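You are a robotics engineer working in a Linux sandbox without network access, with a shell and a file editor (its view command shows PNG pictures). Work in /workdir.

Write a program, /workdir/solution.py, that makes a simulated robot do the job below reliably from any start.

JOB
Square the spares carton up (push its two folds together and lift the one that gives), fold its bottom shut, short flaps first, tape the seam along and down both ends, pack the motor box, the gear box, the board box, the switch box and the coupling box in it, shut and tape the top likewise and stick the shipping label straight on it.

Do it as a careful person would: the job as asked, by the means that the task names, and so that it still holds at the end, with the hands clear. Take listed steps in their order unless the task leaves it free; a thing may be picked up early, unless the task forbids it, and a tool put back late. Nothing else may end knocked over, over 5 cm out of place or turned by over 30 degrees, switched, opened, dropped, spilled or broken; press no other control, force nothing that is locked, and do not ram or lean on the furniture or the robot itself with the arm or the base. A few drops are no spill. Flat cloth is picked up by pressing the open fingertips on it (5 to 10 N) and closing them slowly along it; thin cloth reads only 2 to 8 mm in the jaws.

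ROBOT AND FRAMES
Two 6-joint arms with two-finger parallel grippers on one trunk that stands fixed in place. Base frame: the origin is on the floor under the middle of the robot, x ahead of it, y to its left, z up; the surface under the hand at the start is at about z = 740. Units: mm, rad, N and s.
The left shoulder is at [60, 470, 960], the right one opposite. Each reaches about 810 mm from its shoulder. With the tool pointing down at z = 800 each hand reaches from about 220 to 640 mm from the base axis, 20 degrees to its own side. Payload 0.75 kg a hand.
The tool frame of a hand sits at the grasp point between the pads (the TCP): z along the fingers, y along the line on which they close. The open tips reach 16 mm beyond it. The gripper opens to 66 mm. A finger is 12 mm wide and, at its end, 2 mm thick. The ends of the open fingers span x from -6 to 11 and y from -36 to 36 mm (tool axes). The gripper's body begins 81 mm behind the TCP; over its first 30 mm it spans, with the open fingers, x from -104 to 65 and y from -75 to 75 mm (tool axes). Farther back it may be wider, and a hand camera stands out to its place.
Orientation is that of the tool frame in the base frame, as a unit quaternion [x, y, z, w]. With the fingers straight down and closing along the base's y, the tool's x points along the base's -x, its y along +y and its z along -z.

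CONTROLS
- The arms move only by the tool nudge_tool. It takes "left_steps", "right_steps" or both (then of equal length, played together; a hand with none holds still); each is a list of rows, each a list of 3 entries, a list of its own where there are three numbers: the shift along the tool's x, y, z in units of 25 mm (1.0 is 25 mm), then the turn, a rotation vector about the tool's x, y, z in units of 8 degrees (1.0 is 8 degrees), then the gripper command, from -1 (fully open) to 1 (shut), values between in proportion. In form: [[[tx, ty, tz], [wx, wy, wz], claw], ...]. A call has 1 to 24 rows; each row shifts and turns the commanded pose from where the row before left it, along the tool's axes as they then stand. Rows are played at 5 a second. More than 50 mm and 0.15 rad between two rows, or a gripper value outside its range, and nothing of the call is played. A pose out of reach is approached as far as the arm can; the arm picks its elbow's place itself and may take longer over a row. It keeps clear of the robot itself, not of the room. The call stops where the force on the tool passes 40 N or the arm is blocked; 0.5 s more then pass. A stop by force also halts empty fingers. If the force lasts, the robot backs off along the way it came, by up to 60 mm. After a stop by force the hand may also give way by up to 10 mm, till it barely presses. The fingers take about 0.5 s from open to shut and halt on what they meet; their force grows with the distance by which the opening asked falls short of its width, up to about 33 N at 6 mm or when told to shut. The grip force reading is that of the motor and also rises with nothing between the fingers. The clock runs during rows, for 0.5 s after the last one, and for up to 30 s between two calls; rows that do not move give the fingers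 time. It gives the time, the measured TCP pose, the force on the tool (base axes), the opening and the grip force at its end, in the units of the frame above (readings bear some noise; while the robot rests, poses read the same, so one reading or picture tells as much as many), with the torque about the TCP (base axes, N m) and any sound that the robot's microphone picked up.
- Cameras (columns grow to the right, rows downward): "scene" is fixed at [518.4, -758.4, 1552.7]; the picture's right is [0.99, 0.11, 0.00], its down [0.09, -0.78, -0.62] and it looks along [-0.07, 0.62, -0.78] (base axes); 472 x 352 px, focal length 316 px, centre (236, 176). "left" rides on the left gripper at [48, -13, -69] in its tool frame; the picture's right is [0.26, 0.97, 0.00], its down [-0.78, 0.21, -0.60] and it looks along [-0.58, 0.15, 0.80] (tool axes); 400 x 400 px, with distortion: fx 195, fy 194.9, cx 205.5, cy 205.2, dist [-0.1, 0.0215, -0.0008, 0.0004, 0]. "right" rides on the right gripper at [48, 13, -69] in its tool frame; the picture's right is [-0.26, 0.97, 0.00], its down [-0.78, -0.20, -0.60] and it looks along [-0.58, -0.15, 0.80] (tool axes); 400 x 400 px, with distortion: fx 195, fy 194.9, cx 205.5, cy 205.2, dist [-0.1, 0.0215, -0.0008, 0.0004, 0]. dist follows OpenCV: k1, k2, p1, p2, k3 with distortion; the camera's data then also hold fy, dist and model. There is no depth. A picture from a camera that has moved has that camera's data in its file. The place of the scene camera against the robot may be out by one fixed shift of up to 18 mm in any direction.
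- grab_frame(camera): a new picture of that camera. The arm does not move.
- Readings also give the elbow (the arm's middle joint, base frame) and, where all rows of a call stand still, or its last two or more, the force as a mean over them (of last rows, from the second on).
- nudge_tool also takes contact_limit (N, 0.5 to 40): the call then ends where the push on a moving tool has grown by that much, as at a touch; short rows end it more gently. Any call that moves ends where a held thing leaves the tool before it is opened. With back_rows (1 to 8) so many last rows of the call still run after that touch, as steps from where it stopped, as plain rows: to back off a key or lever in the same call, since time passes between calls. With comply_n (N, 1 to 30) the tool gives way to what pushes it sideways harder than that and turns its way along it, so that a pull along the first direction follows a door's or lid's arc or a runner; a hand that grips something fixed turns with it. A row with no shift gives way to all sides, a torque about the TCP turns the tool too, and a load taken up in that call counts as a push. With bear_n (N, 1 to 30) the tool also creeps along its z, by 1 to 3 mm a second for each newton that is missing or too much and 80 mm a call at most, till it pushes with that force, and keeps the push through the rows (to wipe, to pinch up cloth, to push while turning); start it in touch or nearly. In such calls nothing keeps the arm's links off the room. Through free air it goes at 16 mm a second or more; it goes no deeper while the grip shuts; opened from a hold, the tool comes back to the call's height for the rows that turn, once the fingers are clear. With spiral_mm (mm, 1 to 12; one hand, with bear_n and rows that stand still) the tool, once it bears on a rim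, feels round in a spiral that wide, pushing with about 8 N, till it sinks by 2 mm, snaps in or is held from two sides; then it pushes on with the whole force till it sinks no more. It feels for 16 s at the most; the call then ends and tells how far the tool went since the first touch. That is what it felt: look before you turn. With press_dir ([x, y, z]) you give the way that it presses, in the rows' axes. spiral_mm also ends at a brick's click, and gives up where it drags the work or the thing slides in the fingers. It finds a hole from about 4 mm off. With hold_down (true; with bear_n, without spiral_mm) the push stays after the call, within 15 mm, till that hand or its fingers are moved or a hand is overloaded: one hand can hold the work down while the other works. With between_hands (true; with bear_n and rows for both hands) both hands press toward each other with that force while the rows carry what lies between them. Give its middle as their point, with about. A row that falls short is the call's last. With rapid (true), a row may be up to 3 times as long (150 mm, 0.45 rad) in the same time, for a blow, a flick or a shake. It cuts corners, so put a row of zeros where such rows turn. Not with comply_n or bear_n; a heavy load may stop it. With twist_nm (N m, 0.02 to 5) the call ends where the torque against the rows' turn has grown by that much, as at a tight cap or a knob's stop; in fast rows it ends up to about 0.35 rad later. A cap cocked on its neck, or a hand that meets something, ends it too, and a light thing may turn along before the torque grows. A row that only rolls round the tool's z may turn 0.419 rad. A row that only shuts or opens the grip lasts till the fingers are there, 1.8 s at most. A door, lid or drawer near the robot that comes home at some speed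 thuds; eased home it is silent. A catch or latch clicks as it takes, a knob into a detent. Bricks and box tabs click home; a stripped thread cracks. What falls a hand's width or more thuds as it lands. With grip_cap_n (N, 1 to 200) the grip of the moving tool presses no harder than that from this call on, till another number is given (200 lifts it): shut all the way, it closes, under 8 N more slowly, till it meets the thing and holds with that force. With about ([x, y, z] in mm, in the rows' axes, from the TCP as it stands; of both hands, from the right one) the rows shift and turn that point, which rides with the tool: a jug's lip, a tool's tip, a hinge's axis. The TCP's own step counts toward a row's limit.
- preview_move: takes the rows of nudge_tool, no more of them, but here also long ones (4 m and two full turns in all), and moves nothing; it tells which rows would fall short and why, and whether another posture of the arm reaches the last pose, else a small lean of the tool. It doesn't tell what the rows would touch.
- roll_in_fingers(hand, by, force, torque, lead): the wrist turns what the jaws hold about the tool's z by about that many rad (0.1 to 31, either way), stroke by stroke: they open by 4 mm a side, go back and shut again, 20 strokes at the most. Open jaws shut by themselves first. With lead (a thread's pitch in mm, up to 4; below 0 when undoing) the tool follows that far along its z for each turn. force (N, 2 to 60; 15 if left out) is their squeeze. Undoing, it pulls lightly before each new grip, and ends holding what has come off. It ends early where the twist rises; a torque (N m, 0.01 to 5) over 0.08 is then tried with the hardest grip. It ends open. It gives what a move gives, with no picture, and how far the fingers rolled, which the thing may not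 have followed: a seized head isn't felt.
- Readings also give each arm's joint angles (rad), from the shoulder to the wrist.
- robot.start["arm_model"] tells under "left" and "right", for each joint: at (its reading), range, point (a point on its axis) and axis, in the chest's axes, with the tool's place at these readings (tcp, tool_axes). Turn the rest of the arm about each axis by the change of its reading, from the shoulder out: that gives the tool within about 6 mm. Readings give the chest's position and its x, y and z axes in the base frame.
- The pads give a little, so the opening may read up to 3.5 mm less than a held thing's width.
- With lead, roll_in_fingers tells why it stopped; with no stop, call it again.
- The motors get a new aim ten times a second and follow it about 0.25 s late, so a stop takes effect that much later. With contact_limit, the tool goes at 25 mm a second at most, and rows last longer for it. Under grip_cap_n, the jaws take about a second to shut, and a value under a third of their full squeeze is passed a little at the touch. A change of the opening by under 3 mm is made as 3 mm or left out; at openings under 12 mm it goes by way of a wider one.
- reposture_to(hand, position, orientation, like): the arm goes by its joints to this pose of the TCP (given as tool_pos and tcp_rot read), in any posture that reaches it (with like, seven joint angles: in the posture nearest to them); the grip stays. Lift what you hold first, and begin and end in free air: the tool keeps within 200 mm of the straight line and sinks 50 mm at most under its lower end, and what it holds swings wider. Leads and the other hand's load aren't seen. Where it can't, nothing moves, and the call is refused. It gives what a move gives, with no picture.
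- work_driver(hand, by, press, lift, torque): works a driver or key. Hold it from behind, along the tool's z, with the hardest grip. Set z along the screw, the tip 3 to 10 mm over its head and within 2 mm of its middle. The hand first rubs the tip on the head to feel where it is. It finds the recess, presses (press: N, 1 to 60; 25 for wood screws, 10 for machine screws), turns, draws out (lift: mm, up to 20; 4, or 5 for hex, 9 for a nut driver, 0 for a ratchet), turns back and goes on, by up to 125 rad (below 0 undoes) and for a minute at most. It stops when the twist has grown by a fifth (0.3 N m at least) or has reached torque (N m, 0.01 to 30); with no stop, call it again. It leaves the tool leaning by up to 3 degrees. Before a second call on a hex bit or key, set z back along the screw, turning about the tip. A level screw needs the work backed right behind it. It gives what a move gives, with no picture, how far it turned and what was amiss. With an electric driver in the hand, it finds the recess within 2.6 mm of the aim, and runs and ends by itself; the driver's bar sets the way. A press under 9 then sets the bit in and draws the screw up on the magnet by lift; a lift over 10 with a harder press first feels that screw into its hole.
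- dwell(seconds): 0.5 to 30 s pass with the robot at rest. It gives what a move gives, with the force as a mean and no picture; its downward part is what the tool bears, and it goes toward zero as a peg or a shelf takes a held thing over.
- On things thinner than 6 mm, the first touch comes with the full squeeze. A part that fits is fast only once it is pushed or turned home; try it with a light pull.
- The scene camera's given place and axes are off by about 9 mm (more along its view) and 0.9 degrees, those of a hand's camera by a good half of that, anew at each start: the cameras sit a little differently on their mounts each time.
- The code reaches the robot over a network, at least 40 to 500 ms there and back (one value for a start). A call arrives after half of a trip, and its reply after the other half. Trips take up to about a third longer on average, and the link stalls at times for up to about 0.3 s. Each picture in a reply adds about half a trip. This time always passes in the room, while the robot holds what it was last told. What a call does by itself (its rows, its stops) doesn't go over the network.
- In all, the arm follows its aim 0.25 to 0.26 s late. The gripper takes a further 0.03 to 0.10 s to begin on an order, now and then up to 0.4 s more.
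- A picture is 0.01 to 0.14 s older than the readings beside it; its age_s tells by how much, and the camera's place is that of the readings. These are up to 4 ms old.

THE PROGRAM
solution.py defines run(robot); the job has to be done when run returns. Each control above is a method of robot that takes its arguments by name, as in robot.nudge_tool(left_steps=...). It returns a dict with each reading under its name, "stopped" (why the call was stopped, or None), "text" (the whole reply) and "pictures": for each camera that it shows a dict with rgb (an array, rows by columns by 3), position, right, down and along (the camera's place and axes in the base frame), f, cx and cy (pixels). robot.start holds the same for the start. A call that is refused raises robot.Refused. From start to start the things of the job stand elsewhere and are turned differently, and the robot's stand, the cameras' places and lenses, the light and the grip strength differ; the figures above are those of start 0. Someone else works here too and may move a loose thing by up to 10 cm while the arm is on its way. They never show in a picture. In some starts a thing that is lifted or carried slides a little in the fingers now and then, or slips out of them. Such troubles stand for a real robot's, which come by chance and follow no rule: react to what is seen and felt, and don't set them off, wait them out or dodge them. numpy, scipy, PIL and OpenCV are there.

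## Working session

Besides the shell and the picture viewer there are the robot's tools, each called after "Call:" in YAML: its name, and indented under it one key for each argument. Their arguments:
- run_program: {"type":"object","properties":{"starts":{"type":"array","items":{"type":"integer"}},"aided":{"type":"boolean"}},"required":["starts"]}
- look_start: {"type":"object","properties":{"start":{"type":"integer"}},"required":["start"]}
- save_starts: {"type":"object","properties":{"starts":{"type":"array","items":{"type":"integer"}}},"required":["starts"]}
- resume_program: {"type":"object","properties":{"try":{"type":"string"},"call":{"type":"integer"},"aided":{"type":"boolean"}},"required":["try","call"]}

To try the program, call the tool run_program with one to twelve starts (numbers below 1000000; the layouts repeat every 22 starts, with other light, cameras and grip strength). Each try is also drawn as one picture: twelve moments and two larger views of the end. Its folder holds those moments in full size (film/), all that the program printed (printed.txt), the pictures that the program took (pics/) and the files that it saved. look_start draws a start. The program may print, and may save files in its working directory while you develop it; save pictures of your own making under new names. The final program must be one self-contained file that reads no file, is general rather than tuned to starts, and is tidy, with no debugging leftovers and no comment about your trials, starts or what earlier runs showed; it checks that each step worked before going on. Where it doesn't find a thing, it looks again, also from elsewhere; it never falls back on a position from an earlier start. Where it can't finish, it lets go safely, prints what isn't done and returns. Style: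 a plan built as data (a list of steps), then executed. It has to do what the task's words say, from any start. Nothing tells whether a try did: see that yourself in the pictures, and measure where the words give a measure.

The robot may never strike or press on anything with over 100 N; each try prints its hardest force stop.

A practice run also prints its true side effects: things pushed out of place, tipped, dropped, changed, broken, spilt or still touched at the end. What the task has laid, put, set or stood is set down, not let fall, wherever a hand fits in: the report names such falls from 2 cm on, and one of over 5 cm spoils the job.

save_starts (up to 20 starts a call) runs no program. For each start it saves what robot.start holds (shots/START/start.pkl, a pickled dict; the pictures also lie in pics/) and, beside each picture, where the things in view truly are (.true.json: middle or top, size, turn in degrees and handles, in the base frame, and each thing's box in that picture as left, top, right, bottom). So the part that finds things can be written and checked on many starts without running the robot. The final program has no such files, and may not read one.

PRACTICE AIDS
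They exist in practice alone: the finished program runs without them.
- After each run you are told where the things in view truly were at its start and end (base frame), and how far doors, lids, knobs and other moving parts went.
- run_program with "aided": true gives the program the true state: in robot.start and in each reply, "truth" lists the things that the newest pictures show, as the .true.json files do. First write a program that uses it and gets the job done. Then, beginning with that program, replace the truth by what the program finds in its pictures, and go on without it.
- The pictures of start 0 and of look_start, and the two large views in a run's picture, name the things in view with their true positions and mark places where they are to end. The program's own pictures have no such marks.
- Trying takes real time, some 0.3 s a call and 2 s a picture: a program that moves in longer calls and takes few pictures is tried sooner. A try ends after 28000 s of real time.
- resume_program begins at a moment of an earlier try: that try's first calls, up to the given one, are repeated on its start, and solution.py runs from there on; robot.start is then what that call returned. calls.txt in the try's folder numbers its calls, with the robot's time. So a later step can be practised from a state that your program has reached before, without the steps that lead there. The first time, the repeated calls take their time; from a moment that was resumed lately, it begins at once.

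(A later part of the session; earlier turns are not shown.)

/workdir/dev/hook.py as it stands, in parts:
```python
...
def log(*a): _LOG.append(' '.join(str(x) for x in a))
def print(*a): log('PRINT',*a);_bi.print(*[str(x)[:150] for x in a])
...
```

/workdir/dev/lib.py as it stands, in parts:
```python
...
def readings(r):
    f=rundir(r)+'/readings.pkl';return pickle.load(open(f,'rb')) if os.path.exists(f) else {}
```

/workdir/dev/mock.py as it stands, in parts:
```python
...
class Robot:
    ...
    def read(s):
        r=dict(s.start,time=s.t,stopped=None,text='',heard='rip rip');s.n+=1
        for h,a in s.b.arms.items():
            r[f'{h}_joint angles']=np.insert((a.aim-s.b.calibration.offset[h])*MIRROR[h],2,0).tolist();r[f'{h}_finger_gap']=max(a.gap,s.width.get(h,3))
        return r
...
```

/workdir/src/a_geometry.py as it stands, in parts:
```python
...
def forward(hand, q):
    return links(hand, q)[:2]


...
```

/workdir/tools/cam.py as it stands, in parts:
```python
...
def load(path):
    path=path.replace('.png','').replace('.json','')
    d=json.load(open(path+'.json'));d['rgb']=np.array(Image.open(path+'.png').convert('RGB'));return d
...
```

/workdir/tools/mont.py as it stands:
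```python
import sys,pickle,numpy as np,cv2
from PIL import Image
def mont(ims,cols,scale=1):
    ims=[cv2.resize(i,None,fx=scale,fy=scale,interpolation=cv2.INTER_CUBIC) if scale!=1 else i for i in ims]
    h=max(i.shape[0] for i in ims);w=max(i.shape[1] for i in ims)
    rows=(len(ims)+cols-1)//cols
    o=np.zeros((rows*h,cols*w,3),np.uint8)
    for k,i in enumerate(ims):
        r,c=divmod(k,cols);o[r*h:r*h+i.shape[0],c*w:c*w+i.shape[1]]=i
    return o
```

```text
truly, at the end (base frame, mm): spares carton middle [526.0, -151.0, 792.0], turned -54.0 degrees; shipping label middle [482.0, -160.0, 845.0], turned 36.0 degrees; spares carton back top flap middle [422.0, -230.0, 843.0], turned to 89.7 degrees (shut 90.0, open 0.0); spares carton right top flap middle [502.0, -268.0, 839.0], turned to 90.0 degrees (shut 90.0, open 0.0); spares carton back wall middle [387.0, -255.0, 792.0], turned to 91.2 degrees (shut 90.0, open 0.0); spares carton right wall middle [528.0, -302.0, 792.0], turned to 88.8 degrees (shut 90.0, open 0.0); spares carton front top flap middle [491.0, -176.0, 843.0], turned to 90.2 degrees (shut 90.0, open 0.0); spares carton left top flap middle [411.0, -139.0, 839.0], turned to 90.0 degrees (shut 90.0, open 0.0)
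truly, parts that move: spares carton back bottom flap turns from 90 (shut) to 0 (open) degrees: 0 at the start, -8.9 to 90.3 on the way, 90 at the end; spares carton front bottom flap turns from 90 (shut) to 0 (open) degrees: 0 at the start, -8.3 to 90.3 on the way, 90 at the end; spares carton left bottom flap turns from 90 (shut) to 0 (open) degrees: 0 at the start, -2.6 to 90 on the way, 89.7 at the end; spares carton back wall turns from 90 (shut) to 0 (open) degrees: 178 at the start, 50.3 to 178 on the way, 91.2 at the end; spares carton right bottom flap turns from 90 (shut) to 0 (open) degrees: -0 at the start, -0 to 113.8 on the way, 89.7 at the end; spares carton left wall turns from 90 (shut) to 0 (open) degrees: 2 at the start, 2 to 95.5 on the way, 88.8 at the end; spares carton back top flap turns from 90 (shut) to 0 (open) degrees: 0 at the start, -7.6 to 90.3 on the way, 89.7 at the end; spares carton front top flap turns from 90 (shut) to 0 (open) degrees: 0 at the start, -7.6 to 90.3 on the way, 90.2 at the end
trouble in "clear the boxes off the work place": the coupling box was not where it had been
done

start 35: the program ran to its end; ended at 1338 s after 722 calls; force stops 0; side effects: none; picture: runs/108_start35/film.png
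truly, at the start (base frame, mm): spares carton middle [426.0, -266.0, 742.0], turned -86.0 degrees; motor box middle [311.0, -57.0, 763.0], turned -80.0 degrees; spares carton inside top [382.0, -269.0, 828.0], turned -86.0 degrees; gear box middle [350.0, 102.0, 756.0], turned 150.0 degrees; board box middle [392.0, -36.0, 751.0], turned 97.0 degrees; switch box middle [497.0, -91.0, 753.0], turned -25.0 degrees; coupling box middle [499.0, 162.0, 755.0], turned -72.0 degrees; shipping label middle [582.0, 36.0, 815.0], turned -86.0 degrees; spares carton front bottom flap middle [332.0, -273.0, 742.0], turned to 0.0 degrees (shut 90.0, open 0.0); spares carton left bottom flap middle [334.0, -237.0, 749.0], turned to 0.0 degrees (shut 90.0, open 0.0); spares carton left wall middle [424.0, -231.0, 749.0], turned to 2.0 degrees (shut 90.0, open 0.0); spares carton back bottom flap middle [344.0, -442.0, 752.0], turned to 0.0 degrees (shut 90.0, open 0.0); spares carton back wall middle [437.0, -436.0, 752.0], turned to 178.0 degrees (shut 90.0, open 0.0); spares carton right bottom flap middle [350.0, -477.0, 745.0], turned to -0.0 degrees (shut 90.0, open 0.0); spares carton right wall middle [440.0, -471.0, 745.0], turned to 2.0 degrees (shut 90.0, open 0.0); spares carton left top flap middle [513.0, -226.0, 749.0], turned to 0.0 degrees (shut 90.0, open 0.0)
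truly, at the end (base frame, mm): spares carton middle [525.0, -146.0, 792.0], turned -53.0 degrees; shipping label middle [419.0, -218.0, 845.0], turned -143.0 degrees; spares carton back top flap middle [421.0, -225.0, 843.0], turned to 90.0 degrees (shut 90.0, open 0.0); spares carton right top flap middle [502.0, -262.0, 839.0], turned to 89.7 degrees (shut 90.0, open 0.0); spares carton back wall middle [386.0, -250.0, 792.0], turned to 90.4 degrees (shut 90.0, open 0.0); spares carton right wall middle [528.0, -296.0, 792.0], turned to 89.7 degrees (shut 90.0, open 0.0); spares carton front top flap middle [490.0, -172.0, 843.0], turned to 90.0 degrees (shut 90.0, open 0.0); spares carton left top flap middle [409.0, -135.0, 839.0], turned to 89.7 degrees (shut 90.0, open 0.0); red tape gun middle [419.0, -693.0, 769.0], turned 14.0 degrees
truly, parts that move: spares carton front bottom flap turns from 90 (shut) to 0 (open) degrees: 0 at the start, -8.1 to 90.3 on the way, 90 at the end; spares carton left bottom flap turns from 90 (shut) to 0 (open) degrees: 0 at the start, -0.6 to 94.5 on the way, 89.7 at the end; spares carton left wall turns from 90 (shut) to 0 (open) degrees: 2 at the start, 2 to 130 on the way, 89.7 at the end; spares carton back bottom flap turns from 90 (shut) to 0 (open) degrees: 0 at the start, -8.3 to 90.3 on the way, 90 at the end; spares carton back wall turns from 90 (shut) to 0 (open) degrees: 178 at the start, 50 to 178 on the way, 90.4 at the end; spares carton right bottom flap turns from 90 (shut) to 0 (open) degrees: -0 at the start, -1.5 to 114.7 on the way, 89.7 at the end; spares carton right wall turns from 90 (shut) to 0 (open) degrees: 2 at the start, 2 to 130 on the way, 89.7 at the end; spares carton left top flap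 turns from 90 (shut) to 0 (open) degrees: 0 at the start, -1.4 to 96.6 on the way, 89.7 at the end
trouble in "clear the boxes off the work place": the gear box was not where it had been
done

start 36: the program ran to its end; ended at 1207 s after 691 calls; force stops 0; side effects: none; picture: runs/108_start36/film.png
truly, at the start (base frame, mm): spares carton middle [414.0, -289.0, 742.0], turned -78.0 degrees; motor box middle [402.0, 13.0, 763.0], turned -177.0 degrees; spares carton inside top [370.0, -298.0, 828.0], turned -78.0 degrees; gear box middle [377.0, 154.0, 756.0], turned 53.0 degrees; board box middle [502.0, -97.0, 751.0], turned 133.0 degrees; switch box middle [488.0, 154.0, 753.0], turned -109.0 degrees; coupling box middle [595.0, -192.0, 755.0], turned -19.0 degrees; shipping label middle [599.0, 60.0, 815.0], turned -103.0 degrees; spares carton back wall middle [449.0, -455.0, 752.0], turned to 178.0 degrees (shut 90.0, open 0.0); spares carton back top flap middle [541.0, -436.0, 752.0], turned to 0.0 degrees (shut 90.0, open 0.0); spares carton back bottom flap middle [357.0, -475.0, 752.0], turned to 0.0 degrees (shut 90.0, open 0.0); spares carton left wall middle [407.0, -255.0, 749.0], turned to 2.0 degrees (shut 90.0, open 0.0); spares carton front top flap middle [506.0, -270.0, 742.0], turned to 0.0 degrees (shut 90.0, open 0.0); spares carton left top flap middle [495.0, -236.0, 749.0], turned to 0.0 degrees (shut 90.0, open 0.0); spares carton front bottom flap middle [322.0, -308.0, 742.0], turned to 0.0 degrees (shut 90.0, open 0.0); spares carton left bottom flap middle [319.0, -273.0, 749.0], turned to 0.0 degrees (shut 90.0, open 0.0)
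truly, at the end (base frame, mm): spares carton middle [532.0, -163.0, 792.0], turned -57.0 degrees; shipping label middle [424.0, -230.0, 845.0], turned -145.0 degrees
truly, parts that move: spares carton back wall turns from 90 (shut) to 0 (open) degrees: 178 at the start, 49.5 to 178 on the way, 91.6 at the end; spares carton back top flap turns from 90 (shut) to 0 (open) degrees: 0 at the start, -7.3 to 90.3 on the way, 90.1 at the end; spares carton back bottom flap turns from 90 (shut) to 0 (open) degrees: 0 at the start, -9.9 to 90.3 on the way, 90 at the end; spares carton left wall turns from 90 (shut) to 0 (open) degrees: 2 at the start, 2 to 130.5 on the way, 88.4 at the end; spares carton front top flap turns from 90 (shut) to 0 (open) degrees: 0 at the start, -8.2 to 90.3 on the way, 90 at the end; spares carton left top flap turns from 90 (shut) to 0 (open) degrees: 0 at the start, -1.4 to 96.3 on the way, 89.9 at the end; spares carton front bottom flap turns from 90 (shut) to 0 (open) degrees: 0 at the start, -7.9 to 90.3 on the way, 90 at the end; spares carton left bottom flap turns from 90 (shut) to 0 (open) degrees: 0 at the start, -4.8 to 105.4 on the way, 89.7 at the end
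done
```

```bash
cd /workdir; f(){ awk "/== $2/{p=1} p" runs/108_start$1/log.txt | cut -c1-$3; }; f 22 "spread the long" 235 | head -70
```

```text
== spread the long flaps () call 215 t367
  #216 see [ 420.7 -155.4  127.8   58. ] -> [ 424.3 -151.6  130.4   57.1] front [ 338.4 -164.   877.5] | truth  [338, -166, 876] y-50.0 t90; backW 123; leftW 57; rightW 57
  #219 see [ 424.3 -151.6  130.4   57.1] -> [ 424.3 -151.6  130.4   57.1] front [ 338.5 -164.   877.5] | truth  [338, -166, 876] y-50.0 t90; backW 123; frontT 2; leftW 57; rightW 57
#220 t374 pinch_flap:1973 flare_long_flaps:2169 | l lag(0,0,-1) r0 g65.8 F(0,0,0) est(0,0,0) rd17
#221 t375 grip:1175 pinch_flap:1974 | l lag(1,0,-2) r0 g2.6 F(0,0,0) est(0,-1,1) rd6
#222 t377 pinch_flap:1973 flare_long_flaps:2169 | r lag(0,0,0) r0 g65.8 F(0,0,0) est(-1,-1,0) rd5
#223 t378 grip:1175 pinch_flap:1974 | r lag(0,0,-2) r0 g2.5 F(0,0,0) est(-1,-1,1) rd4
#224 t383 flare_long_flaps:2170 | l lag(-1,-2,-1) r0 g2.8 F(0,0,0) est(0,1,1) rd7 | r lag(-1,0,-1) r0 g2.6 F(0,0,0) est(-1,-1,0) rd10
#225 t385 let_go:2209 | r lag(1,0,-1) r0 g65.6 F(0,0,0) est(-1,0,0) rd5
#226 t388 let_go:2209 | l lag(1,-2,-1) r0 g65.8 F(0,0,0) est(-1,1,1) rd15
  #227 see [ 420.6 -154.1  127.8   57.1] -> [ 419.4 -154.8  128.3   56.4] front [ 333.1 -163.   877.5] | truth  [333, -164, 876] y-52.0 t90; backB -6; backW 123; frontB -5; leftW 57; rightW 57
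   cpu 1 site [ 438.1 -198.9  127.8]
MARK 227
    snap 228:  [333, -164, 876] y-52.0 t90; backB -6; backW 123; frontB -5; leftW 57; rightW 57
== fold the bottom shut () call 228 t388
  #229 see [ 419.4 -154.8  128.3   56.4] -> [ 419.3 -154.7  128.3   56.4] front [ 333.  -162.9  877.5] | truth  [333, -164, 876] y-52.0 t90; backB -6; backW 123; frontB -5; leftW 57; rightW 57
  #233 see [ 419.3 -154.7  128.3   56.4] -> [ 419.5 -154.9  128.2   56.4] front [ 333.2 -163.   877.5] | truth  [333, -164, 876] y-52.0 t90; backB -6; backW 123; frontB -5; leftW 57; rightW 57
#234 t397 pinch_flap:1973 fold_right_flap:2190 | l lag(0,0,-2) r0 g65.8 F(0,0,0) est(-1,1,0) rd17
#235 t398 grip:1175 pinch_flap:1974 | l lag(-1,-1,-1) r0 g2.8 F(0,0,0) est(-1,2,1) rd9
#236 t399 fold_right_flap:2191 | l lag(0,-1,-3) r1 g2.8 F(0,0,-6) est(1,-1,-5) rd12
#237 t401 pinch_flap:1973 fold_right_flap:2192 | r lag(0,-2,-1) r0 g65.6 F(0,0,0) est(0,0,0) rd10
#238 t402 grip:1175 pinch_flap:1974 | r lag(1,-3,0) r1 g2.8 F(0,0,0) est(-1,0,0) rd9
#239 t408 fold_right_flap:2193 | r lag(-1,0,0) r0 g2.8 F(0,0,0) est(0,0,-1) rd15
#240 t411 fold_right_flap:2193 | r lag(0,-1,-1) r0 g2.6 F(0,0,-7) est(0,0,-7) rd14
#241 t415 fold_right_flap:2194 | r lag(0,2,-4) r1 g3.1 F(0,0,-7) est(-1,-1,-5) rd12
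#242 t420 fold_right_flap:2196 | r lag(-3,-4,-10) r2 g33.4 F(0,-1,-4) est(1,0,-1) rd5
#243 t422 fold_right_flap:2196 | r lag(-2,-3,-9) r1 g33.6 F(0,0,-3) est(-1,0,0) rd5
#244 t423 fold_right_flap:2200 | r lag(-1,1,-2) r0 g33.5 F(0,0,0) est(-1,-1,0) rd6
#246 t428 pinch_flap:1973 fold_right_flap:2203 | r lag(1,0,0) r0 g66.0 F(0,0,0) est(-1,0,0) rd4
#247 t430 grip:1175 pinch_flap:1974 | r lag(0,0,-2) r0 g2.6 F(0,0,0) est(-1,0,1) rd3
#248 t431 fold_right_flap:2204 | r lag(0,0,-2) r0 g2.6 F(0,0,-8) est(-1,0,-7) rd14
   cpu 1 site [ 438.1 -198.9  127.8]
MARK 248
    snap 249:  [359, -248, 876] y-51.0 t90; backB -8; backW 95; frontB -7; leftW 85; rightB 72; rightW 85
== fold the bottom shut () call 249 t431
#250 t433 let_go:2209 | l lag(1,-1,-2) r0 g44.2 F(0,0,0) est(-2,2,1) rd16
  #251 see [ 437.4 -200.5  128.2   90. ] -> [ 430.8 -195.8  129.4   85.5] front [ 359.6 -245.8  877.5] | truth  [359, -248, 876] y-51.0 t90; backB -7; backW 94; frontB -8; leftW 86; rightB 72; rightW 86
#252 t435 fold_left_flap:2216 | l lag(-2,-2,-1) r0 g66.0 F(0,0,0) est(-1,2,0) rd4
#253 t440 fold_left_flap:2217 | l lag(3,2,-3) r1 g65.8 F(0,-1,-3) est(0,-1,-2) rd15
   cpu 0 site [ 438.1 -198.9  127.8]
MARK 253
    snap 254:  [359, -248, 876] y-52.0 t90; backB -8; backW 95; frontB -7; frontT 2; leftB 63; leftW 85; rightB 71; rightW 85
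== fold the bottom shut () call 254 t440
#255 t441 let_go:2209 | r lag(1,-1,0) r0 g66.0 F(0,0,0) est(0,0,0) rd6
    snap 256:  [359, -248, 876] y-52.0 t90; backB -8; backW 95; frontB -5; frontT 2; leftB 64; leftW 85; rightB 71; rightW 85
#258 t447 fold_back_flap:2227 | r lag(3,-1,7) r2 g38.3 F(0,0,-6) est(-2,1,-11) rd19
    snap 259:  [364, -244, 876] y-52.0 t90; backB -8; backW 94; frontB -5; leftB 65; leftW 86; rightB 77; rightW 86
#260 t453 fold_back_flap:2228 | l lag(7,1,-1) r0 g29.2 F(-6,-5,-10) est(-10,-1,-9) rd18
    snap 261:  [360, -249, 876] y-51.0 t90; backB 66; frontB -5; leftB 100; leftW 88; rightB 97; rightW 88
#262 t459 fold_back_flap:2228 | l lag(-10,-6,-2) r1 g11.9 F(0,0,-6) est(2,-1,-5) rd19
    snap 263:  [363, -246, 876] y-51.0 t90; backB 90; backW 92; frontB -5; frontT -2; leftB 90; leftW 88; rightB 105
#264 t461 fold_back_flap:2228 | l lag(-9,-4,-3) r1 g0.0 F(0,0,-13) est(3,-3,-12) rd24
    snap 265:  [362, -247, 876] y-51.0 t90; backB 90; backW 92; frontB -5; frontT -2; leftB 90; leftW 88; rightB 106
#266 t464 fold_back_flap:2234 | r lag(1,0,1) r1 g60.1 F(0,0,0) est(-1,0,0) rd5
    snap 267:  [365, -245, 876] y-51.0 t90; backB 90; backW 92; frontB -5; frontT -4; leftB 90; leftW 88; rightB 90; rightW 88
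  #268 see [ 434.9 -201.2  129.4   90. ] -> [ 430.7 -189.8  131.2   90. ] front [ 365.3 -247.1  877.5] | truth  [365, -245, 876] y-51.0 t90; backB 90; backW 92; frontB -5; frontT -4; leftB 90; leftW 88; rightB 90; rightW 88
   cpu 1 site [ 438.1 -198.9  127.8]
MARK 268
    snap 269:  [365, -245, 876] y-51.0 t90; backB 90; backW 92; frontB -5; frontT -4; leftB 90; leftW 88; rightB 90; rightW 88
== fold the bottom shut () call 269 t464
#271 t468 fold_front_flap:2245 | r lag(0,0,0) r0 g0.0 F(0,0,0) est(1,1,1) rd5
#272 t474 fold_front_flap:2246 | l lag(-9,-3,-2) r1 g0.0 F(0,0,-13) est(4,-4,-13) rd17 | r lag(10,-5,2) r2 g0.0 F(0,0,-11) est(-2,2,-12) rd21
#273 t475 fold_front_flap:2254 | r lag(10,-5,3) r2 g0.0 F(0,0,-5) est(-2,2,-6) rd13
#274 t477 fold_front_flap:2255 | l lag(1,0,-3) r1 g59.8 F(0,0,-15) est(1,-2,-14) rd24
#275 t478 fold_front_flap:2256 | r lag(0,0,-2) r0 g0.0 F(0,0,0) est(-1,-1,0) rd7
#276 t479 fold_front_flap:2257 | r lag(0,0,-2) r0 g0.0 F(0,0,0) est(-1,-1,0) rd6
  #277 see [ 430.7 -189.8  131.2   90. ] -> [ 426.1 -189.   128.4   90. ] front [ 357.9 -243.1  877.5] | truth  [357, -241, 876] y-53.0 t90; backB 90; frontB 90; leftB 90; leftW 88
   cpu 0 site [ 438.1 -198.9  127.8]
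MARK 277
    snap 278:  [357, -241, 876] y-53.0 t90; backB 90; frontB 90; leftB 90; leftW 88
```

```bash
cd /workdir; f(){ awk "/== $2/{n++} n>=${4:-1}" runs/108_start$1/log.txt | cut -c1-$3; }; f 22 "take the tape" 200 | head -40; echo ------; f 31 "take the tape" 200 2 | head -60
```

```text
== take the tape gun () call 278 t479
#281 t487 take_gun:2375 | r lag(0,-1,0) r0 g53.9 F(0,0,0) est(-1,1,0) rd7
#282 t488 grip:1175 take_gun:2377 | r lag(-1,-1,-1) r0 g21.8 F(0,0,0) est(2,0,0) rd9
#283 t490 take_gun:2381 | r lag(-2,-1,-2) r1 g21.8 F(0,0,3) est(3,-1,4) rd12
#284 t492 take_gun:2383 | r lag(1,-1,1) r0 g21.8 F(0,0,0) est(0,0,0) rd13
   cpu 0 site [ 438.1 -198.9  127.8]
MARK 285
    snap 286:  [357, -241, 876] y-53.0 t90; backB 90; frontB 90; leftB 90; leftW 88
== tape the bottom () call 286 t492
#289 t503 lead:2400 | r lag(1,-3,2) r1 g21.8 F(0,0,0) est(0,1,-1) rd2
#291 t505 lead:2400 | r lag(2,-1,2) r0 g21.8 F(0,0,0) est(0,0,-1) rd3
#292 t506 settle:1187 roll_tape:2408 | r lag(1,1,0) r0 g21.8 F(0,0,0) est(0,0,0) rd4
#293 t507 lead:2400 | r lag(-11,15,-2) r3 g23.2 F(-4,5,0) est(-2,3,0) rd16
#294 t509 lead:2400 | r lag(-6,8,-1) r3 g24.6 F(-4,5,0) est(-3,4,-2) rd17
#295 t512 lead:2400 | r lag(-11,10,-3) r3 g25.0 F(-4,5,0) est(-2,4,-1) rd12
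#296 t513 lead:2400 | r lag(0,-4,0) r0 g21.8 F(0,0,0) est(0,1,-2) rd16
#298 t514 lead:2400 | r lag(4,-7,1) r1 g21.8 F(0,0,0) est(0,1,-1) rd3
#299 t516 settle:1187 roll_tape:2408 | r lag(3,-7,-1) r1 g21.8 F(0,0,0) est(0,2,-1) rd5
#300 t516 settle:1187 roll_tape:2408 | r lag(1,-4,-1) r0 g22.0 F(0,0,0) est(0,2,-1) rd9
#301 t518 settle:1187 roll_tape:2408 | r lag(2,-2,0) r0 g22.1 F(0,0,0) est(-1,2,-1) rd14
   >> heard: rip t 518.9
#302 t519 lead:2400 | r lag(-8,14,2) r4 g25.6 F(-4,5,0) est(-2,5,-3) rd20
PRINT trouble in "tape the bottom": the roller does not meet the carton where it should
#303 t522 back_off:2892 | l lag(0,-1,-1) r0 g59.8 F(0,0,0) est(0,0,1) rd16
   cpu 1 site [ 438.1 -198.9  127.8]
MARK 304
   RIPS 1 aside 0.0 grip [-57.4  -0.1 -10.   51.6  -0.8]
    snap 305:  [341, -208, 876] y-44.0 t90; backB 53; backW 92; frontB 53; leftB 89; leftW 88; rightB 89; rightW 88
#306 t528 give_up:2903 | r lag(-10,20,0) r2 g21.8 F(0,0,0) est(-1,-1,0) rd17
   >> heard: snap t 533.6
#310 t538 lay_gun_down:2460 | r lag(0,0,3) r1 g21.8 F(0,0,0) est(0,0,-3) rd10
#311 t539 settle:1187 lay_gun_down:2461 | r lag(0,1,-1) r0 g21.8 F(0,0,0) est(0,0,-1) rd10
#312 t540 settle:1187 lay_gun_down:2461 | r lag(-1,1,-2) r0 g21.8 F(0,0,0) est(1,0,0) rd11
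#313 t541 settle:1187 lay_gun_down:2461 | r lag(1,-4,3) r1 g21.8 F(0,0,0) est(1,0,-2) rd11
#314 t545 lay_gun_down:2462 | r lag(-3,-4,4) r1 g21.7 F(0,0,-4) est(7,0,-9) rd27
#315 t546 lay_gun_down:2464 | r lag(-2,-3,3) r0 g21.8 F(0,0,0) est(7,-1,-7) rd19
#316 t548 grip:1175 lay_gun_down:2465 | r lag(-2,-4,3) r1 g53.8 F(0,0,0) est(10,-3,-9) rd2
#317 t550 lay_gun_down:2467 | r lag(1,-2,0) r0 g53.8 F(0,0,0) est(0,0,0) rd6
PRINT not done: tape the bottom; put the tape gun back; check the tape; choose a site for packing; turn the carton over; spread the long flaps; pack the motor box; pack the gear box; pack the board bo
------
== take the tape gun () call 600 t1047
#603 t1054 take_gun:2375 | r lag(0,8,9) r1 g53.8 F(0,0,0) est(28,-5,-22) rd5
#604 t1055 settle:1187 take_gun:2376 | r lag(-3,5,-2) r1 g53.8 F(0,0,0) est(36,-8,-27) rd8
#605 t1056 settle:1187 take_gun:2376 | r lag(0,0,0) r0 g53.8 F(0,0,0) est(21,-6,-19) rd5
#606 t1058 grip:1175 take_gun:2377 | r lag(1,0,1) r0 g21.8 F(0,0,0) est(23,-6,-20) rd3
#607 t1060 take_gun:2381 | r lag(-1,-1,-2) r0 g21.8 F(0,0,3) est(28,-5,-12) rd11
#608 t1062 take_gun:2383 | r lag(3,-6,3) r1 g21.8 F(0,0,0) est(-2,-1,1) rd13
   cpu 0 site [ 445.3 -180.3  127. ]
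MARK 609
    snap 610:  [488, -121, 792] y-47.0 t90; backT -8; backW 92; frontB 90; frontT 90; leftT 90; leftW 88; rightT 90; rightW 88
== tape the top () call 610 t1062
#613 t1072 lead:2400 | r lag(0,9,17) r1 g21.8 F(0,0,0) est(4,1,-8) rd3
#615 t1074 lead:2400 | r lag(-2,10,16) r1 g21.8 F(0,0,0) est(4,1,-8) rd2
#616 t1075 settle:1187 roll_tape:2408 | r lag(2,1,1) r1 g21.8 F(0,0,0) est(3,1,-8) rd2
#617 t1076 settle:1187 roll_tape:2408 | r lag(-3,0,-3) r1 g21.8 F(0,0,0) est(4,1,-8) rd13
#618 t1077 settle:1187 roll_tape:2408 | r lag(2,2,1) r0 g21.8 F(0,0,0) est(4,0,-8) rd7
   >> heard: rip t 1078.2
#619 t1078 lead:2400 | r lag(-12,10,-4) r3 g23.3 F(-4,4,0) est(2,4,-8) rd17
#620 t1080 lead:2400 | r lag(-6,1,-3) r3 g23.9 F(-4,4,0) est(2,6,-10) rd19
#621 t1082 lead:2400 | r lag(-6,1,-5) r3 g24.1 F(-4,4,0) est(2,6,-7) rd15
#622 t1084 lead:2400 | r lag(-1,-3,-2) r1 g22.0 F(0,0,0) est(5,2,-7) rd13
#624 t1085 lead:2400 | r lag(4,-7,0) r1 g21.8 F(0,0,0) est(4,2,-8) rd2
#625 t1086 settle:1187 roll_tape:2408 | r lag(4,-6,-1) r1 g21.9 F(0,0,0) est(3,2,-8) rd13
#626 t1087 settle:1187 roll_tape:2408 | r lag(2,-5,-1) r0 g21.9 F(0,0,0) est(4,3,-8) rd12
#627 t1088 settle:1187 roll_tape:2408 | r lag(1,-4,-2) r0 g22.0 F(0,0,0) est(3,4,-7) rd16
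#628 t1090 lead:2400 | r lag(-9,11,0) r3 g26.5 F(-4,4,0) est(2,7,-10) rd20
#629 t1093 lead:2400 | r lag(-13,13,-5) r3 g27.5 F(-4,4,0) est(1,6,-7) rd15
#630 t1094 lead:2400 | r lag(-6,10,-1) r1 g24.0 F(0,0,0) est(4,2,-7) rd13
#632 t1096 lead:2400 | r lag(4,-3,1) r1 g23.8 F(0,0,0) est(2,3,-8) rd4
#633 t1096 settle:1187 roll_tape:2408 | r lag(2,-3,-2) r0 g23.8 F(0,0,0) est(2,3,-8) rd10
#634 t1098 settle:1187 roll_tape:2408 | r lag(-1,-1,-1) r0 g24.0 F(0,0,0) est(3,4,-9) rd11
#635 t1099 settle:1187 roll_tape:2408 | r lag(0,0,0) r0 g24.0 F(0,0,0) est(2,3,-8) rd9
#636 t1100 lead:2400 | r lag(-11,8,-1) r2 g29.5 F(-4,4,0) est(1,8,-9) rd20
#637 t1103 lead:2400 | r lag(-17,13,-5) r4 g30.1 F(-4,4,0) est(1,6,-7) rd16
#638 t1104 lead:2400 | r lag(-5,8,-1) r1 g24.4 F(0,0,0) est(3,2,-7) rd7
#640 t1106 lead:2400 | r lag(-4,3,-1) r1 g23.8 F(0,0,0) est(3,3,-8) rd13
#641 t1107 settle:1187 roll_tape:2408 | r lag(2,5,2) r1 g23.5 F(0,0,0) est(2,2,-8) rd9
#642 t1108 settle:1187 roll_tape:2408 | r lag(0,4,0) r0 g23.5 F(0,0,0) est(2,2,-7) rd15
#643 t1109 settle:1187 roll_tape:2408 | r lag(0,2,0) r0 g23.4 F(0,0,0) est(2,1,-6) rd15
#644 t1111 lead:2400 | r lag(-14,9,-2) r3 g27.8 F(-4,4,0) est(1,6,-8) rd16
PRINT trouble in "tape the top": the roller does not meet the carton where it should
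#645 t1113 back_off:2892 | l lag(0,-3,15) r1 g59.8 F(0,0,0) est(3,-4,-4) rd13
   cpu 1 site [ 445.3 -180.3  127. ]
MARK 647
   RIPS 1 aside 0.0 grip [-56.5   0.3 -10.6  54.2  -7.5]
    snap 648:  [449, -82, 792] y-50.0 t90; backT -8; backW 92; frontB 90; frontT 51; leftT 89; leftW 88; rightT 86; rightW 88
#649 t1121 give_up:2903 | r lag(-9,13,-2) r2 g22.5 F(0,0,0) est(3,0,-3) rd11
   >> heard: snap t 1126.5
#653 t1130 lay_gun_down:2460 | r lag(-1,10,11) r1 g22.5 F(0,0,0) est(18,-1,-7) rd8
#654 t1132 settle:1187 lay_gun_down:2461 | r lag(0,7,0) r1 g22.5 F(0,0,0) est(16,-1,-7) rd7
#655 t1133 settle:1187 lay_gun_down:2461 | r lag(0,-2,-1) r0 g22.5 F(0,0,0) est(13,-1,-5) rd7
#656 t1134 settle:1187 lay_gun_down:2461 | r lag(0,1,0) r0 g22.5 F(0,0,0) est(15,-1,-7) rd13
#657 t1137 lay_gun_down:2462 | r lag(-7,-5,-4) r2 g21.9 F(0,0,-4) est(18,-1,-14) rd30
#658 t1138 lay_gun_down:2464 | r lag(-4,-4,1) r1 g21.9 F(0,0,0) est(32,-8,-33) rd22
#659 t1140 grip:1175 lay_gun_down:2465 | r lag(-3,-17,1) r3 g52.9 F(0,0,0) est(23,-2,-27) rd16
#660 t1142 lay_gun_down:2467 | r lag(4,1,1) r1 g53.9 F(0,0,0) est(7,-3,-9) rd6
PRINT not done: tape the top; put the tape gun back; check the tape; lay the label on; press the label down
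```

```bash
cd /workdir; f(){ awk "/== $2/{n++} n>=${4:-1}" runs/108_start$1/log.txt | cut -c1-$3; }; f 31 "fold the top" 190 1 | grep -v "MARK\|cpu" | head -56
```

```text
== fold the top shut () call 555 t968
  #556 see [ 443.  -180.5  128.8   90. ] -> [ 442.8 -180.5  128.5   90.1] front [ 374.6 -234.6  791.5] | truth  [503, -121, 792] y-53.0 t90; backB 90; backT -6; backW 92; frontB 90; frontT -
  #561 see [ 442.8 -180.5  128.5   90. ] -> [ 442.5 -180.4  128.5   90. ] front [ 374.5 -234.6  791.5] | truth  [503, -121, 792] y-53.0 t90; backT -6; backW 92; frontT -6; leftB 90; leftW 88
#562 t985 pinch_flap:1973 fold_right_flap:2190 | l lag(0,1,-1) r0 g65.7 F(0,0,0) est(-1,2,0) rd14
#563 t986 grip:1175 pinch_flap:1974 | l lag(0,-1,2) r0 g2.7 F(0,0,0) est(0,0,0) rd9
#564 t987 fold_right_flap:2191 | l lag(1,-1,1) r1 g2.6 F(0,0,-6) est(0,-1,-5) rd12
#565 t988 pinch_flap:1973 fold_right_flap:2192 | r lag(-2,1,3) r0 g66.0 F(0,0,0) est(5,2,-2) rd11
#566 t990 grip:1175 pinch_flap:1974 | r lag(-2,1,3) r1 g2.6 F(0,0,0) est(5,2,-2) rd5
#567 t991 fold_right_flap:2193 | r lag(0,1,3) r1 g2.6 F(0,0,-7) est(5,2,-9) rd13
#568 t994 fold_right_flap:2194 | r lag(-4,4,-2) r1 g3.1 F(0,0,-7) est(4,1,-5) rd11
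#569 t1000 fold_right_flap:2196 | r lag(-4,4,0) r0 g20.7 F(0,0,-4) est(1,-1,-3) rd10
#570 t1001 fold_right_flap:2196 | r lag(-4,4,1) r0 g11.7 F(0,0,-4) est(0,-1,-4) rd11
#571 t1003 fold_right_flap:2198 | r lag(-2,6,-1) r0 g0.0 F(0,0,-7) est(-1,-2,-6) rd13
    snap 572:  [503, -120, 792] y-52.0 t90; backB 90; backT -6; backW 92; frontB 90; frontT -8; leftW 88; rightB 90; rightT 98; rightW 88
== fold the top shut () call 572 t1003
#573 t1006 let_go:2209 | l lag(0,1,-1) r0 g43.7 F(0,0,0) est(-1,1,0) rd12
  #574 see [ 442.5 -180.4  128.5   90. ] -> [ 441.8 -181.9  128.9   90. ] front [ 374.1 -236.6  791.5] | truth  [503, -120, 792] y-52.0 t90; backB 90; backT -6; backW 92; frontB 90; frontT -
#575 t1008 fold_left_flap:2216 | l lag(-2,0,-1) r0 g66.0 F(0,0,0) est(2,-2,-1) rd4
#576 t1012 fold_left_flap:2217 | l lag(4,6,-6) r1 g65.6 F(1,-1,-3) est(1,-3,-2) rd17
    snap 577:  [503, -121, 792] y-52.0 t90; backB 90; backT -6; backW 92; frontT -6; leftB 90; leftT 70; leftW 88; rightB 90; rightT 98; rightW 88
== fold the top shut () call 577 t1012
#578 STOP ['fold_back_flap:2228'] stopped in row 24 (left hand): the held thing left the tool; the commanded pose  [ 0.3 -0.6  3. ]
#579 t1024 fold_back_flap:2228 | l lag(-10,-6,5) r1 g11.9 F(0,0,-6) est(4,-3,-9) rd16
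    snap 580:  [488, -121, 792] y-47.0 t90; backT -6; backW 92; frontB 90; frontT 87; leftB 90; leftT 90; leftW 88; rightB 90; rightT 97; rightW 88
#581 t1026 fold_back_flap:2228 | l lag(-10,-3,1) r1 g0.0 F(0,0,-13) est(5,-6,-16) rd20
    snap 582:  [488, -121, 792] y-47.0 t90; backT -6; backW 92; frontB 90; frontT 90; leftB 90; leftT 90; leftW 88; rightB 90; rightT 96; rightW 88
#583 t1028 fold_back_flap:2231 | r lag(-3,9,9) r1 g0.0 F(0,0,0) est(-1,-2,-5) rd6
    snap 584:  [488, -121, 792] y-47.0 t90; backT -6; backW 92; frontB 90; frontT 90; leftB 90; leftT 90; leftW 88; rightB 90; rightT 90; rightW 88
#585 t1030 fold_back_flap:2232 | r lag(-3,8,14) r1 g0.0 F(0,0,0) est(0,-2,-6) rd5
    snap 586:  [488, -121, 792] y-47.0 t90; backB 90; backT -6; backW 92; frontB 90; frontT 90; leftB 90; leftT 90; leftW 88; rightT 90; rightW 88
  #590 see [ 441.8 -181.9  128.9   90. ] -> [ 435.7 -186.   132.6   90. ] front [ 371.7 -244.8  791.5] | truth  [488, -121, 792] y-47.0 t90; backB 90; backT -6; backW 92; frontT 90; leftB 90
    snap 591:  [488, -121, 792] y-47.0 t90; backB 90; backT -6; backW 92; frontT 90; leftB 90; leftT 90; leftW 88; rightT 90; rightW 88
== fold the top shut () call 591 t1030
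#593 t1036 fold_front_flap:2245 | r lag(-3,7,15) r1 g0.0 F(0,0,0) est(6,2,-10) rd4
#594 t1041 fold_front_flap:2246 | l lag(0,4,1) r1 g0.0 F(0,0,-13) est(6,-10,-17) rd10 | r lag(9,16,38) r5 g0.0 F(0,0,-11) est(0,-2,-28) rd38
#595 t1042 fold_front_flap:2254 | r lag(8,16,37) r4 g0.0 F(0,0,-5) est(1,-2,-21) rd30
#596 t1044 fold_front_flap:2255 | l lag(0,0,-1) r1 g59.8 F(0,0,-15) est(3,-4,-15) rd21
#597 t1046 fold_front_flap:2256 | r lag(-2,11,17) r2 g0.0 F(0,0,0) est(3,0,-9) rd5
#598 t1047 fold_front_flap:2257 | r lag(-5,9,15) r1 g0.0 F(0,0,0) est(4,0,-7) rd5
  #599 see [ 435.7 -186.   132.6   90. ] -> [ 433.4 -186.9  133.    90. ] front [ 369.7 -246.2  791.5] | truth  [488, -121, 792] y-47.0 t90; backB 90; backW 92; frontB 90; frontT 90; leftB 9
    snap 600:  [488, -121, 792] y-47.0 t90; backB 90; backW 92; frontB 90; frontT 90; leftB 90; leftT 90; leftW 88; rightT 90; rightW 88
== take the tape gun () call 600 t1047
#603 t1054 take_gun:2375 | r lag(0,8,9) r1 g53.8 F(0,0,0) est(28,-5,-22) rd5
#604 t1055 settle:1187 take_gun:2376 | r lag(-3,5,-2) r1 g53.8 F(0,0,0) est(36,-8,-27) rd8
#605 t1056 settle:1187 take_gun:2376 | r lag(0,0,0) r0 g53.8 F(0,0,0) est(21,-6,-19) rd5
#606 t1058 grip:1175 take_gun:2377 | r lag(1,0,1) r0 g21.8 F(0,0,0) est(23,-6,-20) rd3
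#607 t1060 take_gun:2381 | r lag(-1,-1,-2) r0 g21.8 F(0,0,3) est(28,-5,-12) rd11
#608 t1062 take_gun:2383 | r lag(3,-6,3) r1 g21.8 F(0,0,0) est(-2,-1,1) rd13
    snap 610:  [488, -121, 792] y-47.0 t90; backT -8; backW 92; frontB 90; frontT 90; leftT 90; leftW 88; rightT 90; rightW 88
== tape the top () call 610 t1062
#613 t1072 lead:2400 | r lag(0,9,17) r1 g21.8 F(0,0,0) est(4,1,-8) rd3
#615 t1074 lead:2400 | r lag(-2,10,16) r1 g21.8 F(0,0,0) est(4,1,-8) rd2
#616 t1075 settle:1187 roll_tape:2408 | r lag(2,1,1) r1 g21.8 F(0,0,0) est(3,1,-8) rd2
#617 t1076 settle:1187 roll_tape:2408 | r lag(-3,0,-3) r1 g21.8 F(0,0,0) est(4,1,-8) rd13
#618 t1077 settle:1187 roll_tape:2408 | r lag(2,2,1) r0 g21.8 F(0,0,0) est(4,0,-8) rd7
   >> heard: rip t 1078.2
```

```bash
cd /workdir; cat > /tmp/d1.py <<'EOF'
exec(open('/workdir/dev/lib.py').read())
R=pickle.load(open('runs/108_start31/readings.pkl','rb'));M=pickle.load(open('runs/108_start31/moves.pkl','rb'))
print(R[578]['text'][:900])
for n in (571,572,576,577,578,579,580,581,582): print(n,R[n]['right_tool_pos'],R[n]['left_tool_pos'])
m=[m for m in M if m['hand']=='right' and m['n']==571][0];print(m['command'][0],forward('right',m['after'])[0])
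for m in M:
    if m['hand']=='right' and m['n'] in(583,585,593): print(m['n'],m['command'][0],forward('right',m['after'])[0])
EOF
python /tmp/d1.py; f(){ awk "/== $2/{n++} n>=${4:-1}" runs/108_start$1/log.txt | cut -c1-$3; }; f 33 "turn the carton" 220 1 | grep -v "MARK\|cpu" | head -22;  f 25 "fold the bottom" 200 1 | grep -v "MARK\|cpu" | head -42
```

```text
time: 1018.1
left_tool_pos: [420.1, -86.4, 866.8]
left_tcp_rot: [0.511, 0.68, 0.215, 0.479]
left_contact_force: [0.3, -0.6, 3.0]
left_torque: [0.01, 0.05, -0.08]
left_finger_gap: 29.6
left_grasp_force: 1.9
left_joint angles: [1.225, 0.949, 0.0, 1.068, -1.316, 0.892, 0.723]
left_elbow: [154.1, 207.9, 1086.0]
right_tool_pos: [472.4, -269.8, 850.9]
right_tcp_rot: [-0.296, 0.866, 0.377, -0.146]
right_contact_force: [-0.2, 1.0, 1.4]
right_torque: [0.0, -0.08, -0.1]
right_finger_gap: 0.0
right_grasp_force: 18.1
right_joint angles: [0.171, 0.777, 0.0, 1.302, 0.691, 1.567, -0.677]
right_elbow: [309.1, -427.2, 1132.1]
left joints allow a turn about the tool's z of: [3.665, -2.269]
chest position: [-0.3, 0.1, 960.0]
chest axes: [[1.0, 0.0, 0.0002], [0.0, 1.0, -0.0001], [-0.0002, 0.0001, 1.0]]
stopped in row 24 (left hand): the held thing left the tool; the commanded pose is now the measured one
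571 [472.8, -269.2, 851.0] [466.0, -57.0, 906.5]
== turn the carton over () call 361 t664
  #362 see [ 427.8 -213.3  136.2   90. ] -> [ 427.8 -213.3  136.2   90.1] front [ 367.6 -276.1  877.5] | truth  [361, -274, 876] y-44.0 t90
#365 STOP ['travel:1266', 'enter:1273', 'turn_carton_over:2569'] a pose was out of reach [-2.1  9.6  5.6]
PRINT trouble in "turn the carton over": a pose was out of reach
#366 STOP ['back_off:2892'] a pose was out of reach [  3.  -11.5  -8.4]
PRINT the left hand could not back off: a pose was out of reach
  #371 see [ 427.8 -213.3  136.2   90. ] -> [ 427.8 -213.3  136.2   89.9] front [ 367.6 -276.1  877.5] | truth  [361, -274, 876] y-44.0 t90
#374 STOP ['travel:1266', 'enter:1273', 'turn_carton_over:2569'] a pose was out of reach [-1.8  9.4  6.5]
PRINT trouble in "turn the carton over": a pose was out of reach
#375 STOP ['back_off:2892'] a pose was out of reach [  2.8 -11.3  -7. ]
PRINT the left hand could not back off: a pose was out of reach
  #380 see [ 427.8 -213.3  136.2   90. ] -> [ 427.8 -213.3  136.2   90. ] front [ 367.6 -276.1  877.5] | truth  [361, -274, 876] y-44.0 t90
#383 STOP ['travel:1266', 'enter:1273', 'turn_carton_over:2569'] a pose was out of reach [-1.8  9.6  6.6]
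PRINT trouble in "turn the carton over": a pose was out of reach
#384 STOP ['back_off:2892'] a pose was out of reach [  3.7 -11.   -7.8]
PRINT the left hand could not back off: a pose was out of reach
    snap 385:  [361, -274, 876] y-44.0 t90; backB 90; backW 92; frontB 90; leftB 90; leftW 88; rightB 90
#386 STOP ['back_off:2892', 'give_up:2907'] a pose was out of reach [ 1.7 -9.5 -7.8]
PRINT the left hand could not back off: a pose was out of reach
PRINT not done: turn the carton over; spread the long flaps; pack the motor box; pack the gear box; pack the board box; pack the switch box; pack the coupling box; fold the top shut; take the tape gun; tape the top; put 
== fold the bottom shut () call 262 t525
  #263 see [ 426.5 -150.5  127.6   55.8] -> [ 426.5 -150.5  127.6   55.8] front [ 340.1 -156.9  877.5] | truth  [337, -158, 876] y-52.0 t90; backB -7; backW 124; frontB -7; leftW 56; rightW 56
  #267 see [ 426.5 -150.5  127.6   55.8] -> [ 426.3 -150.7  127.5   55.8] front [ 339.8 -156.9  877.5] | truth  [337, -158, 876] y-52.0 t90; backB -7; backW 124; frontB -7; leftW 56; rightW 56
#268 t538 pinch_flap:1973 fold_right_flap:2190 | l lag(0,2,-1) r0 g65.5 F(0,0,0) est(1,-1,-1) rd18
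#269 t540 grip:1175 pinch_flap:1974 | l lag(-1,1,0) r0 g2.5 F(0,0,0) est(0,-1,-1) rd14
#270 t541 fold_right_flap:2191 | l lag(-1,0,0) r1 g2.5 F(0,0,-6) est(2,-2,-6) rd17
#271 t542 pinch_flap:1973 fold_right_flap:2192 | r lag(-1,1,0) r0 g65.9 F(0,0,0) est(1,0,0) rd12
#272 t544 grip:1175 pinch_flap:1974 | r lag(-1,1,1) r0 g2.5 F(0,0,0) est(1,0,0) rd10
#273 t550 fold_right_flap:2193 | r lag(0,-1,1) r1 g2.5 F(0,0,0) est(-1,0,-1) rd14
#274 t554 fold_right_flap:2193 | r lag(-1,-1,1) r0 g2.5 F(0,0,-7) est(1,0,-8) rd13
#275 t558 fold_right_flap:2194 | r lag(-2,5,-2) r1 g2.9 F(0,0,-7) est(1,-1,-7) rd13
#276 t563 fold_right_flap:2196 | r lag(-6,-1,-10) r2 g35.3 F(0,-1,-4) est(2,0,-2) rd4
#277 t565 fold_right_flap:2196 | r lag(-6,1,-10) r2 g35.3 F(0,0,-3) est(1,0,0) rd7
#278 t567 fold_right_flap:2200 | r lag(-3,2,0) r0 g35.3 F(0,0,0) est(1,0,-1) rd6
#280 t573 pinch_flap:1973 fold_right_flap:2203 | r lag(-2,1,1) r0 g65.9 F(0,0,0) est(0,-1,0) rd4
#281 t575 grip:1175 pinch_flap:1974 | r lag(-2,2,0) r0 g2.5 F(0,0,0) est(0,-1,0) rd3
#282 t576 fold_right_flap:2204 | r lag(-1,2,0) r0 g2.2 F(0,0,-8) est(-1,-2,-8) rd15
    snap 283:  [365, -239, 876] y-52.0 t90; backB -8; backW 95; frontB -8; frontT 2; leftW 85; rightB 71; rightW 85
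== fold the bottom shut () call 283 t576
#284 t579 let_go:2209 | l lag(-1,0,-1) r0 g43.9 F(0,0,0) est(1,0,0) rd15
  #285 see [ 443.7 -197.5  127.5   90. ] -> [ 439.  -191.3  127.4   85.6] front [ 366.1 -238.8  877.5] | truth  [365, -239, 876] y-52.0 t90; backB -8; backW 95; frontB -8; leftW 85; rightB 71; rightW 
#286 t582 fold_left_flap:2216 | l lag(0,1,0) r0 g65.9 F(0,0,0) est(1,-1,-1) rd5
#287 t586 fold_left_flap:2217 | l lag(3,3,0) r0 g65.5 F(0,-1,-3) est(0,-1,-3) rd11
    snap 288:  [365, -239, 876] y-52.0 t90; backB -10; backW 95; frontB -8; leftB 62; leftW 85; rightB 71; rightW 85
== fold the bottom shut () call 288 t586
#289 t589 let_go:2209 | r lag(-1,2,-1) r0 g65.9 F(0,0,0) est(-1,-1,0) rd7
    snap 290:  [365, -239, 876] y-52.0 t90; backB -10; backW 95; frontB -7; leftB 63; leftW 85; rightB 70; rightW 85
#292 t596 fold_back_flap:2227 | r lag(2,2,8) r2 g38.2 F(0,0,-6) est(-2,-1,-11) rd20
    snap 293:  [370, -236, 876] y-53.0 t90; backB -9; backW 94; frontB -7; frontT -2; leftB 64; leftW 86; rightB 76; rightW 86
#294 STOP ['fold_back_flap:2228'] stopped in row 24 (left hand): the held thing left the tool; the commanded pose  [1.8 0.  1.7]
#295 t609 fold_back_flap:2228 | l lag(28,15,33) r4 g13.7 F(0,0,-6) est(0,-10,-16) rd21
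    snap 296:  [370, -269, 878] y-47.0 t90; backB 7; backW 92; frontB -7; leftB 95; leftW 88; rightB 103
#297 t612 fold_back_flap:2228 | l lag(26,17,12) r2 g4.0 F(0,0,-13) est(2,-12,-17) rd22
    snap 298:  [368, -271, 876] y-44.0 t90; backB -10; backT -5; backW 92; frontB -6; frontT 2; leftB 60; leftW 88; rightB 98
#299 t616 fold_back_flap:2234 | r lag(-3,-2,9) r1 g59.8 F(0,0,0) est(1,2,-5) rd6
    snap 300:  [361, -277, 877] y-47.0 t90; backB -10; backT -6; backW 89; frontB -6; leftB 60; leftW 91; rightB 71; rightW 91
  #301 see [ 442.7 -196.6  127.4   90. ] -> [ 427.5 -214.   134.1   89.9] front [ 365.  -274.6  877.5] | truth  [360, -277, 877] y-47.0 t90; backB -10; backT -6; backW 89; frontB -6; leftB 60; leftW 9
    snap 302:  [360, -277, 877] y-47.0 t90; backB -10; backT -6; backW 89; frontB -6; leftB 60; leftW 91; rightB 71; rightW 91
== fold the bottom shut () call 302 t616
#304 t622 fold_front_flap:2245 | r lag(-4,-2,7) r1 g0.0 F(0,0,0) est(6,7,-12) rd5
#305 STOP ['fold_front_flap:2246'] stopped in row 13 (left hand): the arm was blocked; the commanded pose is now th [-3.   4.6 -0.5] [6.2 1.8 2.5]
PRINT trouble in "fold the bottom shut": stopped in row 13 (left hand): the arm was blocked; the commanded pose is now the measured oneTraceback (most recent call last):
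  File "/tmp/d1.py", line 4, in <module>
    for n in (571,572,576,577,578,579,580,581,582): print(n,R[n]['right_tool_pos'],R[n]['left_tool_pos'])
                                                            ~~~~^^^^^^^^^^^^^^^^^^
KeyError: 'right_tool_pos'
```

```bash
cd /workdir; cat > /tmp/d1.py <<'EOF'
exec(open('/workdir/dev/lib.py').read())
import re
R=pickle.load(open('runs/108_start31/readings.pkl','rb'));M=pickle.load(open('runs/108_start31/moves.pkl','rb'))
m=[m for m in M if m['hand']=='right' and m['n']==571][0];print(m['command'][0],forward('right',m['after'])[0],m['command'][0]-forward('right',m['after'])[0])
for d in sorted(glob.glob('runs/10[2-8]_start*')):
    L=open(d+'/log.txt').read().split('\n')
    for i,l in enumerate(L):
        if 'STOP' in l and 'left the tool' in l:
            n=int(l[1:].split()[0]);R=pickle.load(open(d+'/readings.pkl','rb'));r=R[n];h='left' if 'left hand' in l else 'right'
            print(d[5:],l[:70],'gap',r[h+'_finger_gap'],'grasp',r[h+'_grasp_force'],'dt',round(r['time']-R[n-1]['time'],1),'\n     ',L[i+1][:110],'\n     ',L[i+2][:110])
EOF
python /tmp/d1.py; grep -c "fold_back_flap:2228 | l.*g29" runs/108_*/log.txt
```

```text
[ 479.2 -278.5  846.7] [ 473.  -269.2  850.5] [ 6.2 -9.3 -3.8]
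102_start11 #51 STOP ['travel:1235', 'enter:1242', 'bring_box:1556'] stopped in ro gap 0.0 grasp 23.5 dt 1.0 
      PRINT trouble in "clear the boxes off the work place": stopped in row 1 (right hand): the held thing left the  
      #60 t93 take_box:1535 | r lag(-1,1,1) r0 g65.9 F(0,0,0) est(0,-1,0) rd4
103_start11 #54 STOP ['take_box:1564', 'carry_box:1593', 'park_box:1651'] stopped  gap 0.0 grasp 22.6 dt 2.4 
      PRINT trouble in "clear the boxes off the work place": stopped in row 5 (right hand): the held thing left the  
      #59 t89 take_box:1552 | r lag(0,1,0) r0 g65.9 F(0,0,0) est(0,1,0) rd19
104_start18 #338 STOP ['fold_back_flap:2108'] stopped in row 23 (left hand): the h gap 12.4 grasp 3.5 dt 5.9 
      PRINT trouble in "fold the bottom shut": stopped in row 23 (left hand): the held thing left the tool; the comm 
      #339 t542 back_off:2678 | l lag(0,-1,18) r2 g30.3 F(0,0,0) est(2,-3,-6) rd14
runs/108_start22/log.txt:1
runs/108_start25/log.txt:0
runs/108_start27/log.txt:1
runs/108_start28/log.txt:1
runs/108_start29/log.txt:2
runs/108_start31/log.txt:1
runs/108_start33/log.txt:0
runs/108_start35/log.txt:0
runs/108_start36/log.txt:0
runs/108_start37/log.txt:0
runs/108_start39/log.txt:1
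runs/108_start46/log.txt:1Traceback (most recent call last):
  File "/tmp/d1.py", line 10, in <module>
    print(d[5:],l[:70],'gap',r[h+'_finger_gap'],'grasp',r[h+'_grasp_force'],'dt',round(r['time']-R[n-1]['time'],1),'\n     ',L[i+1][:110],'\n     ',L[i+2][:110])
                                                                                                 ~~~~~~^^^^^^^^
KeyError: 'time'
```

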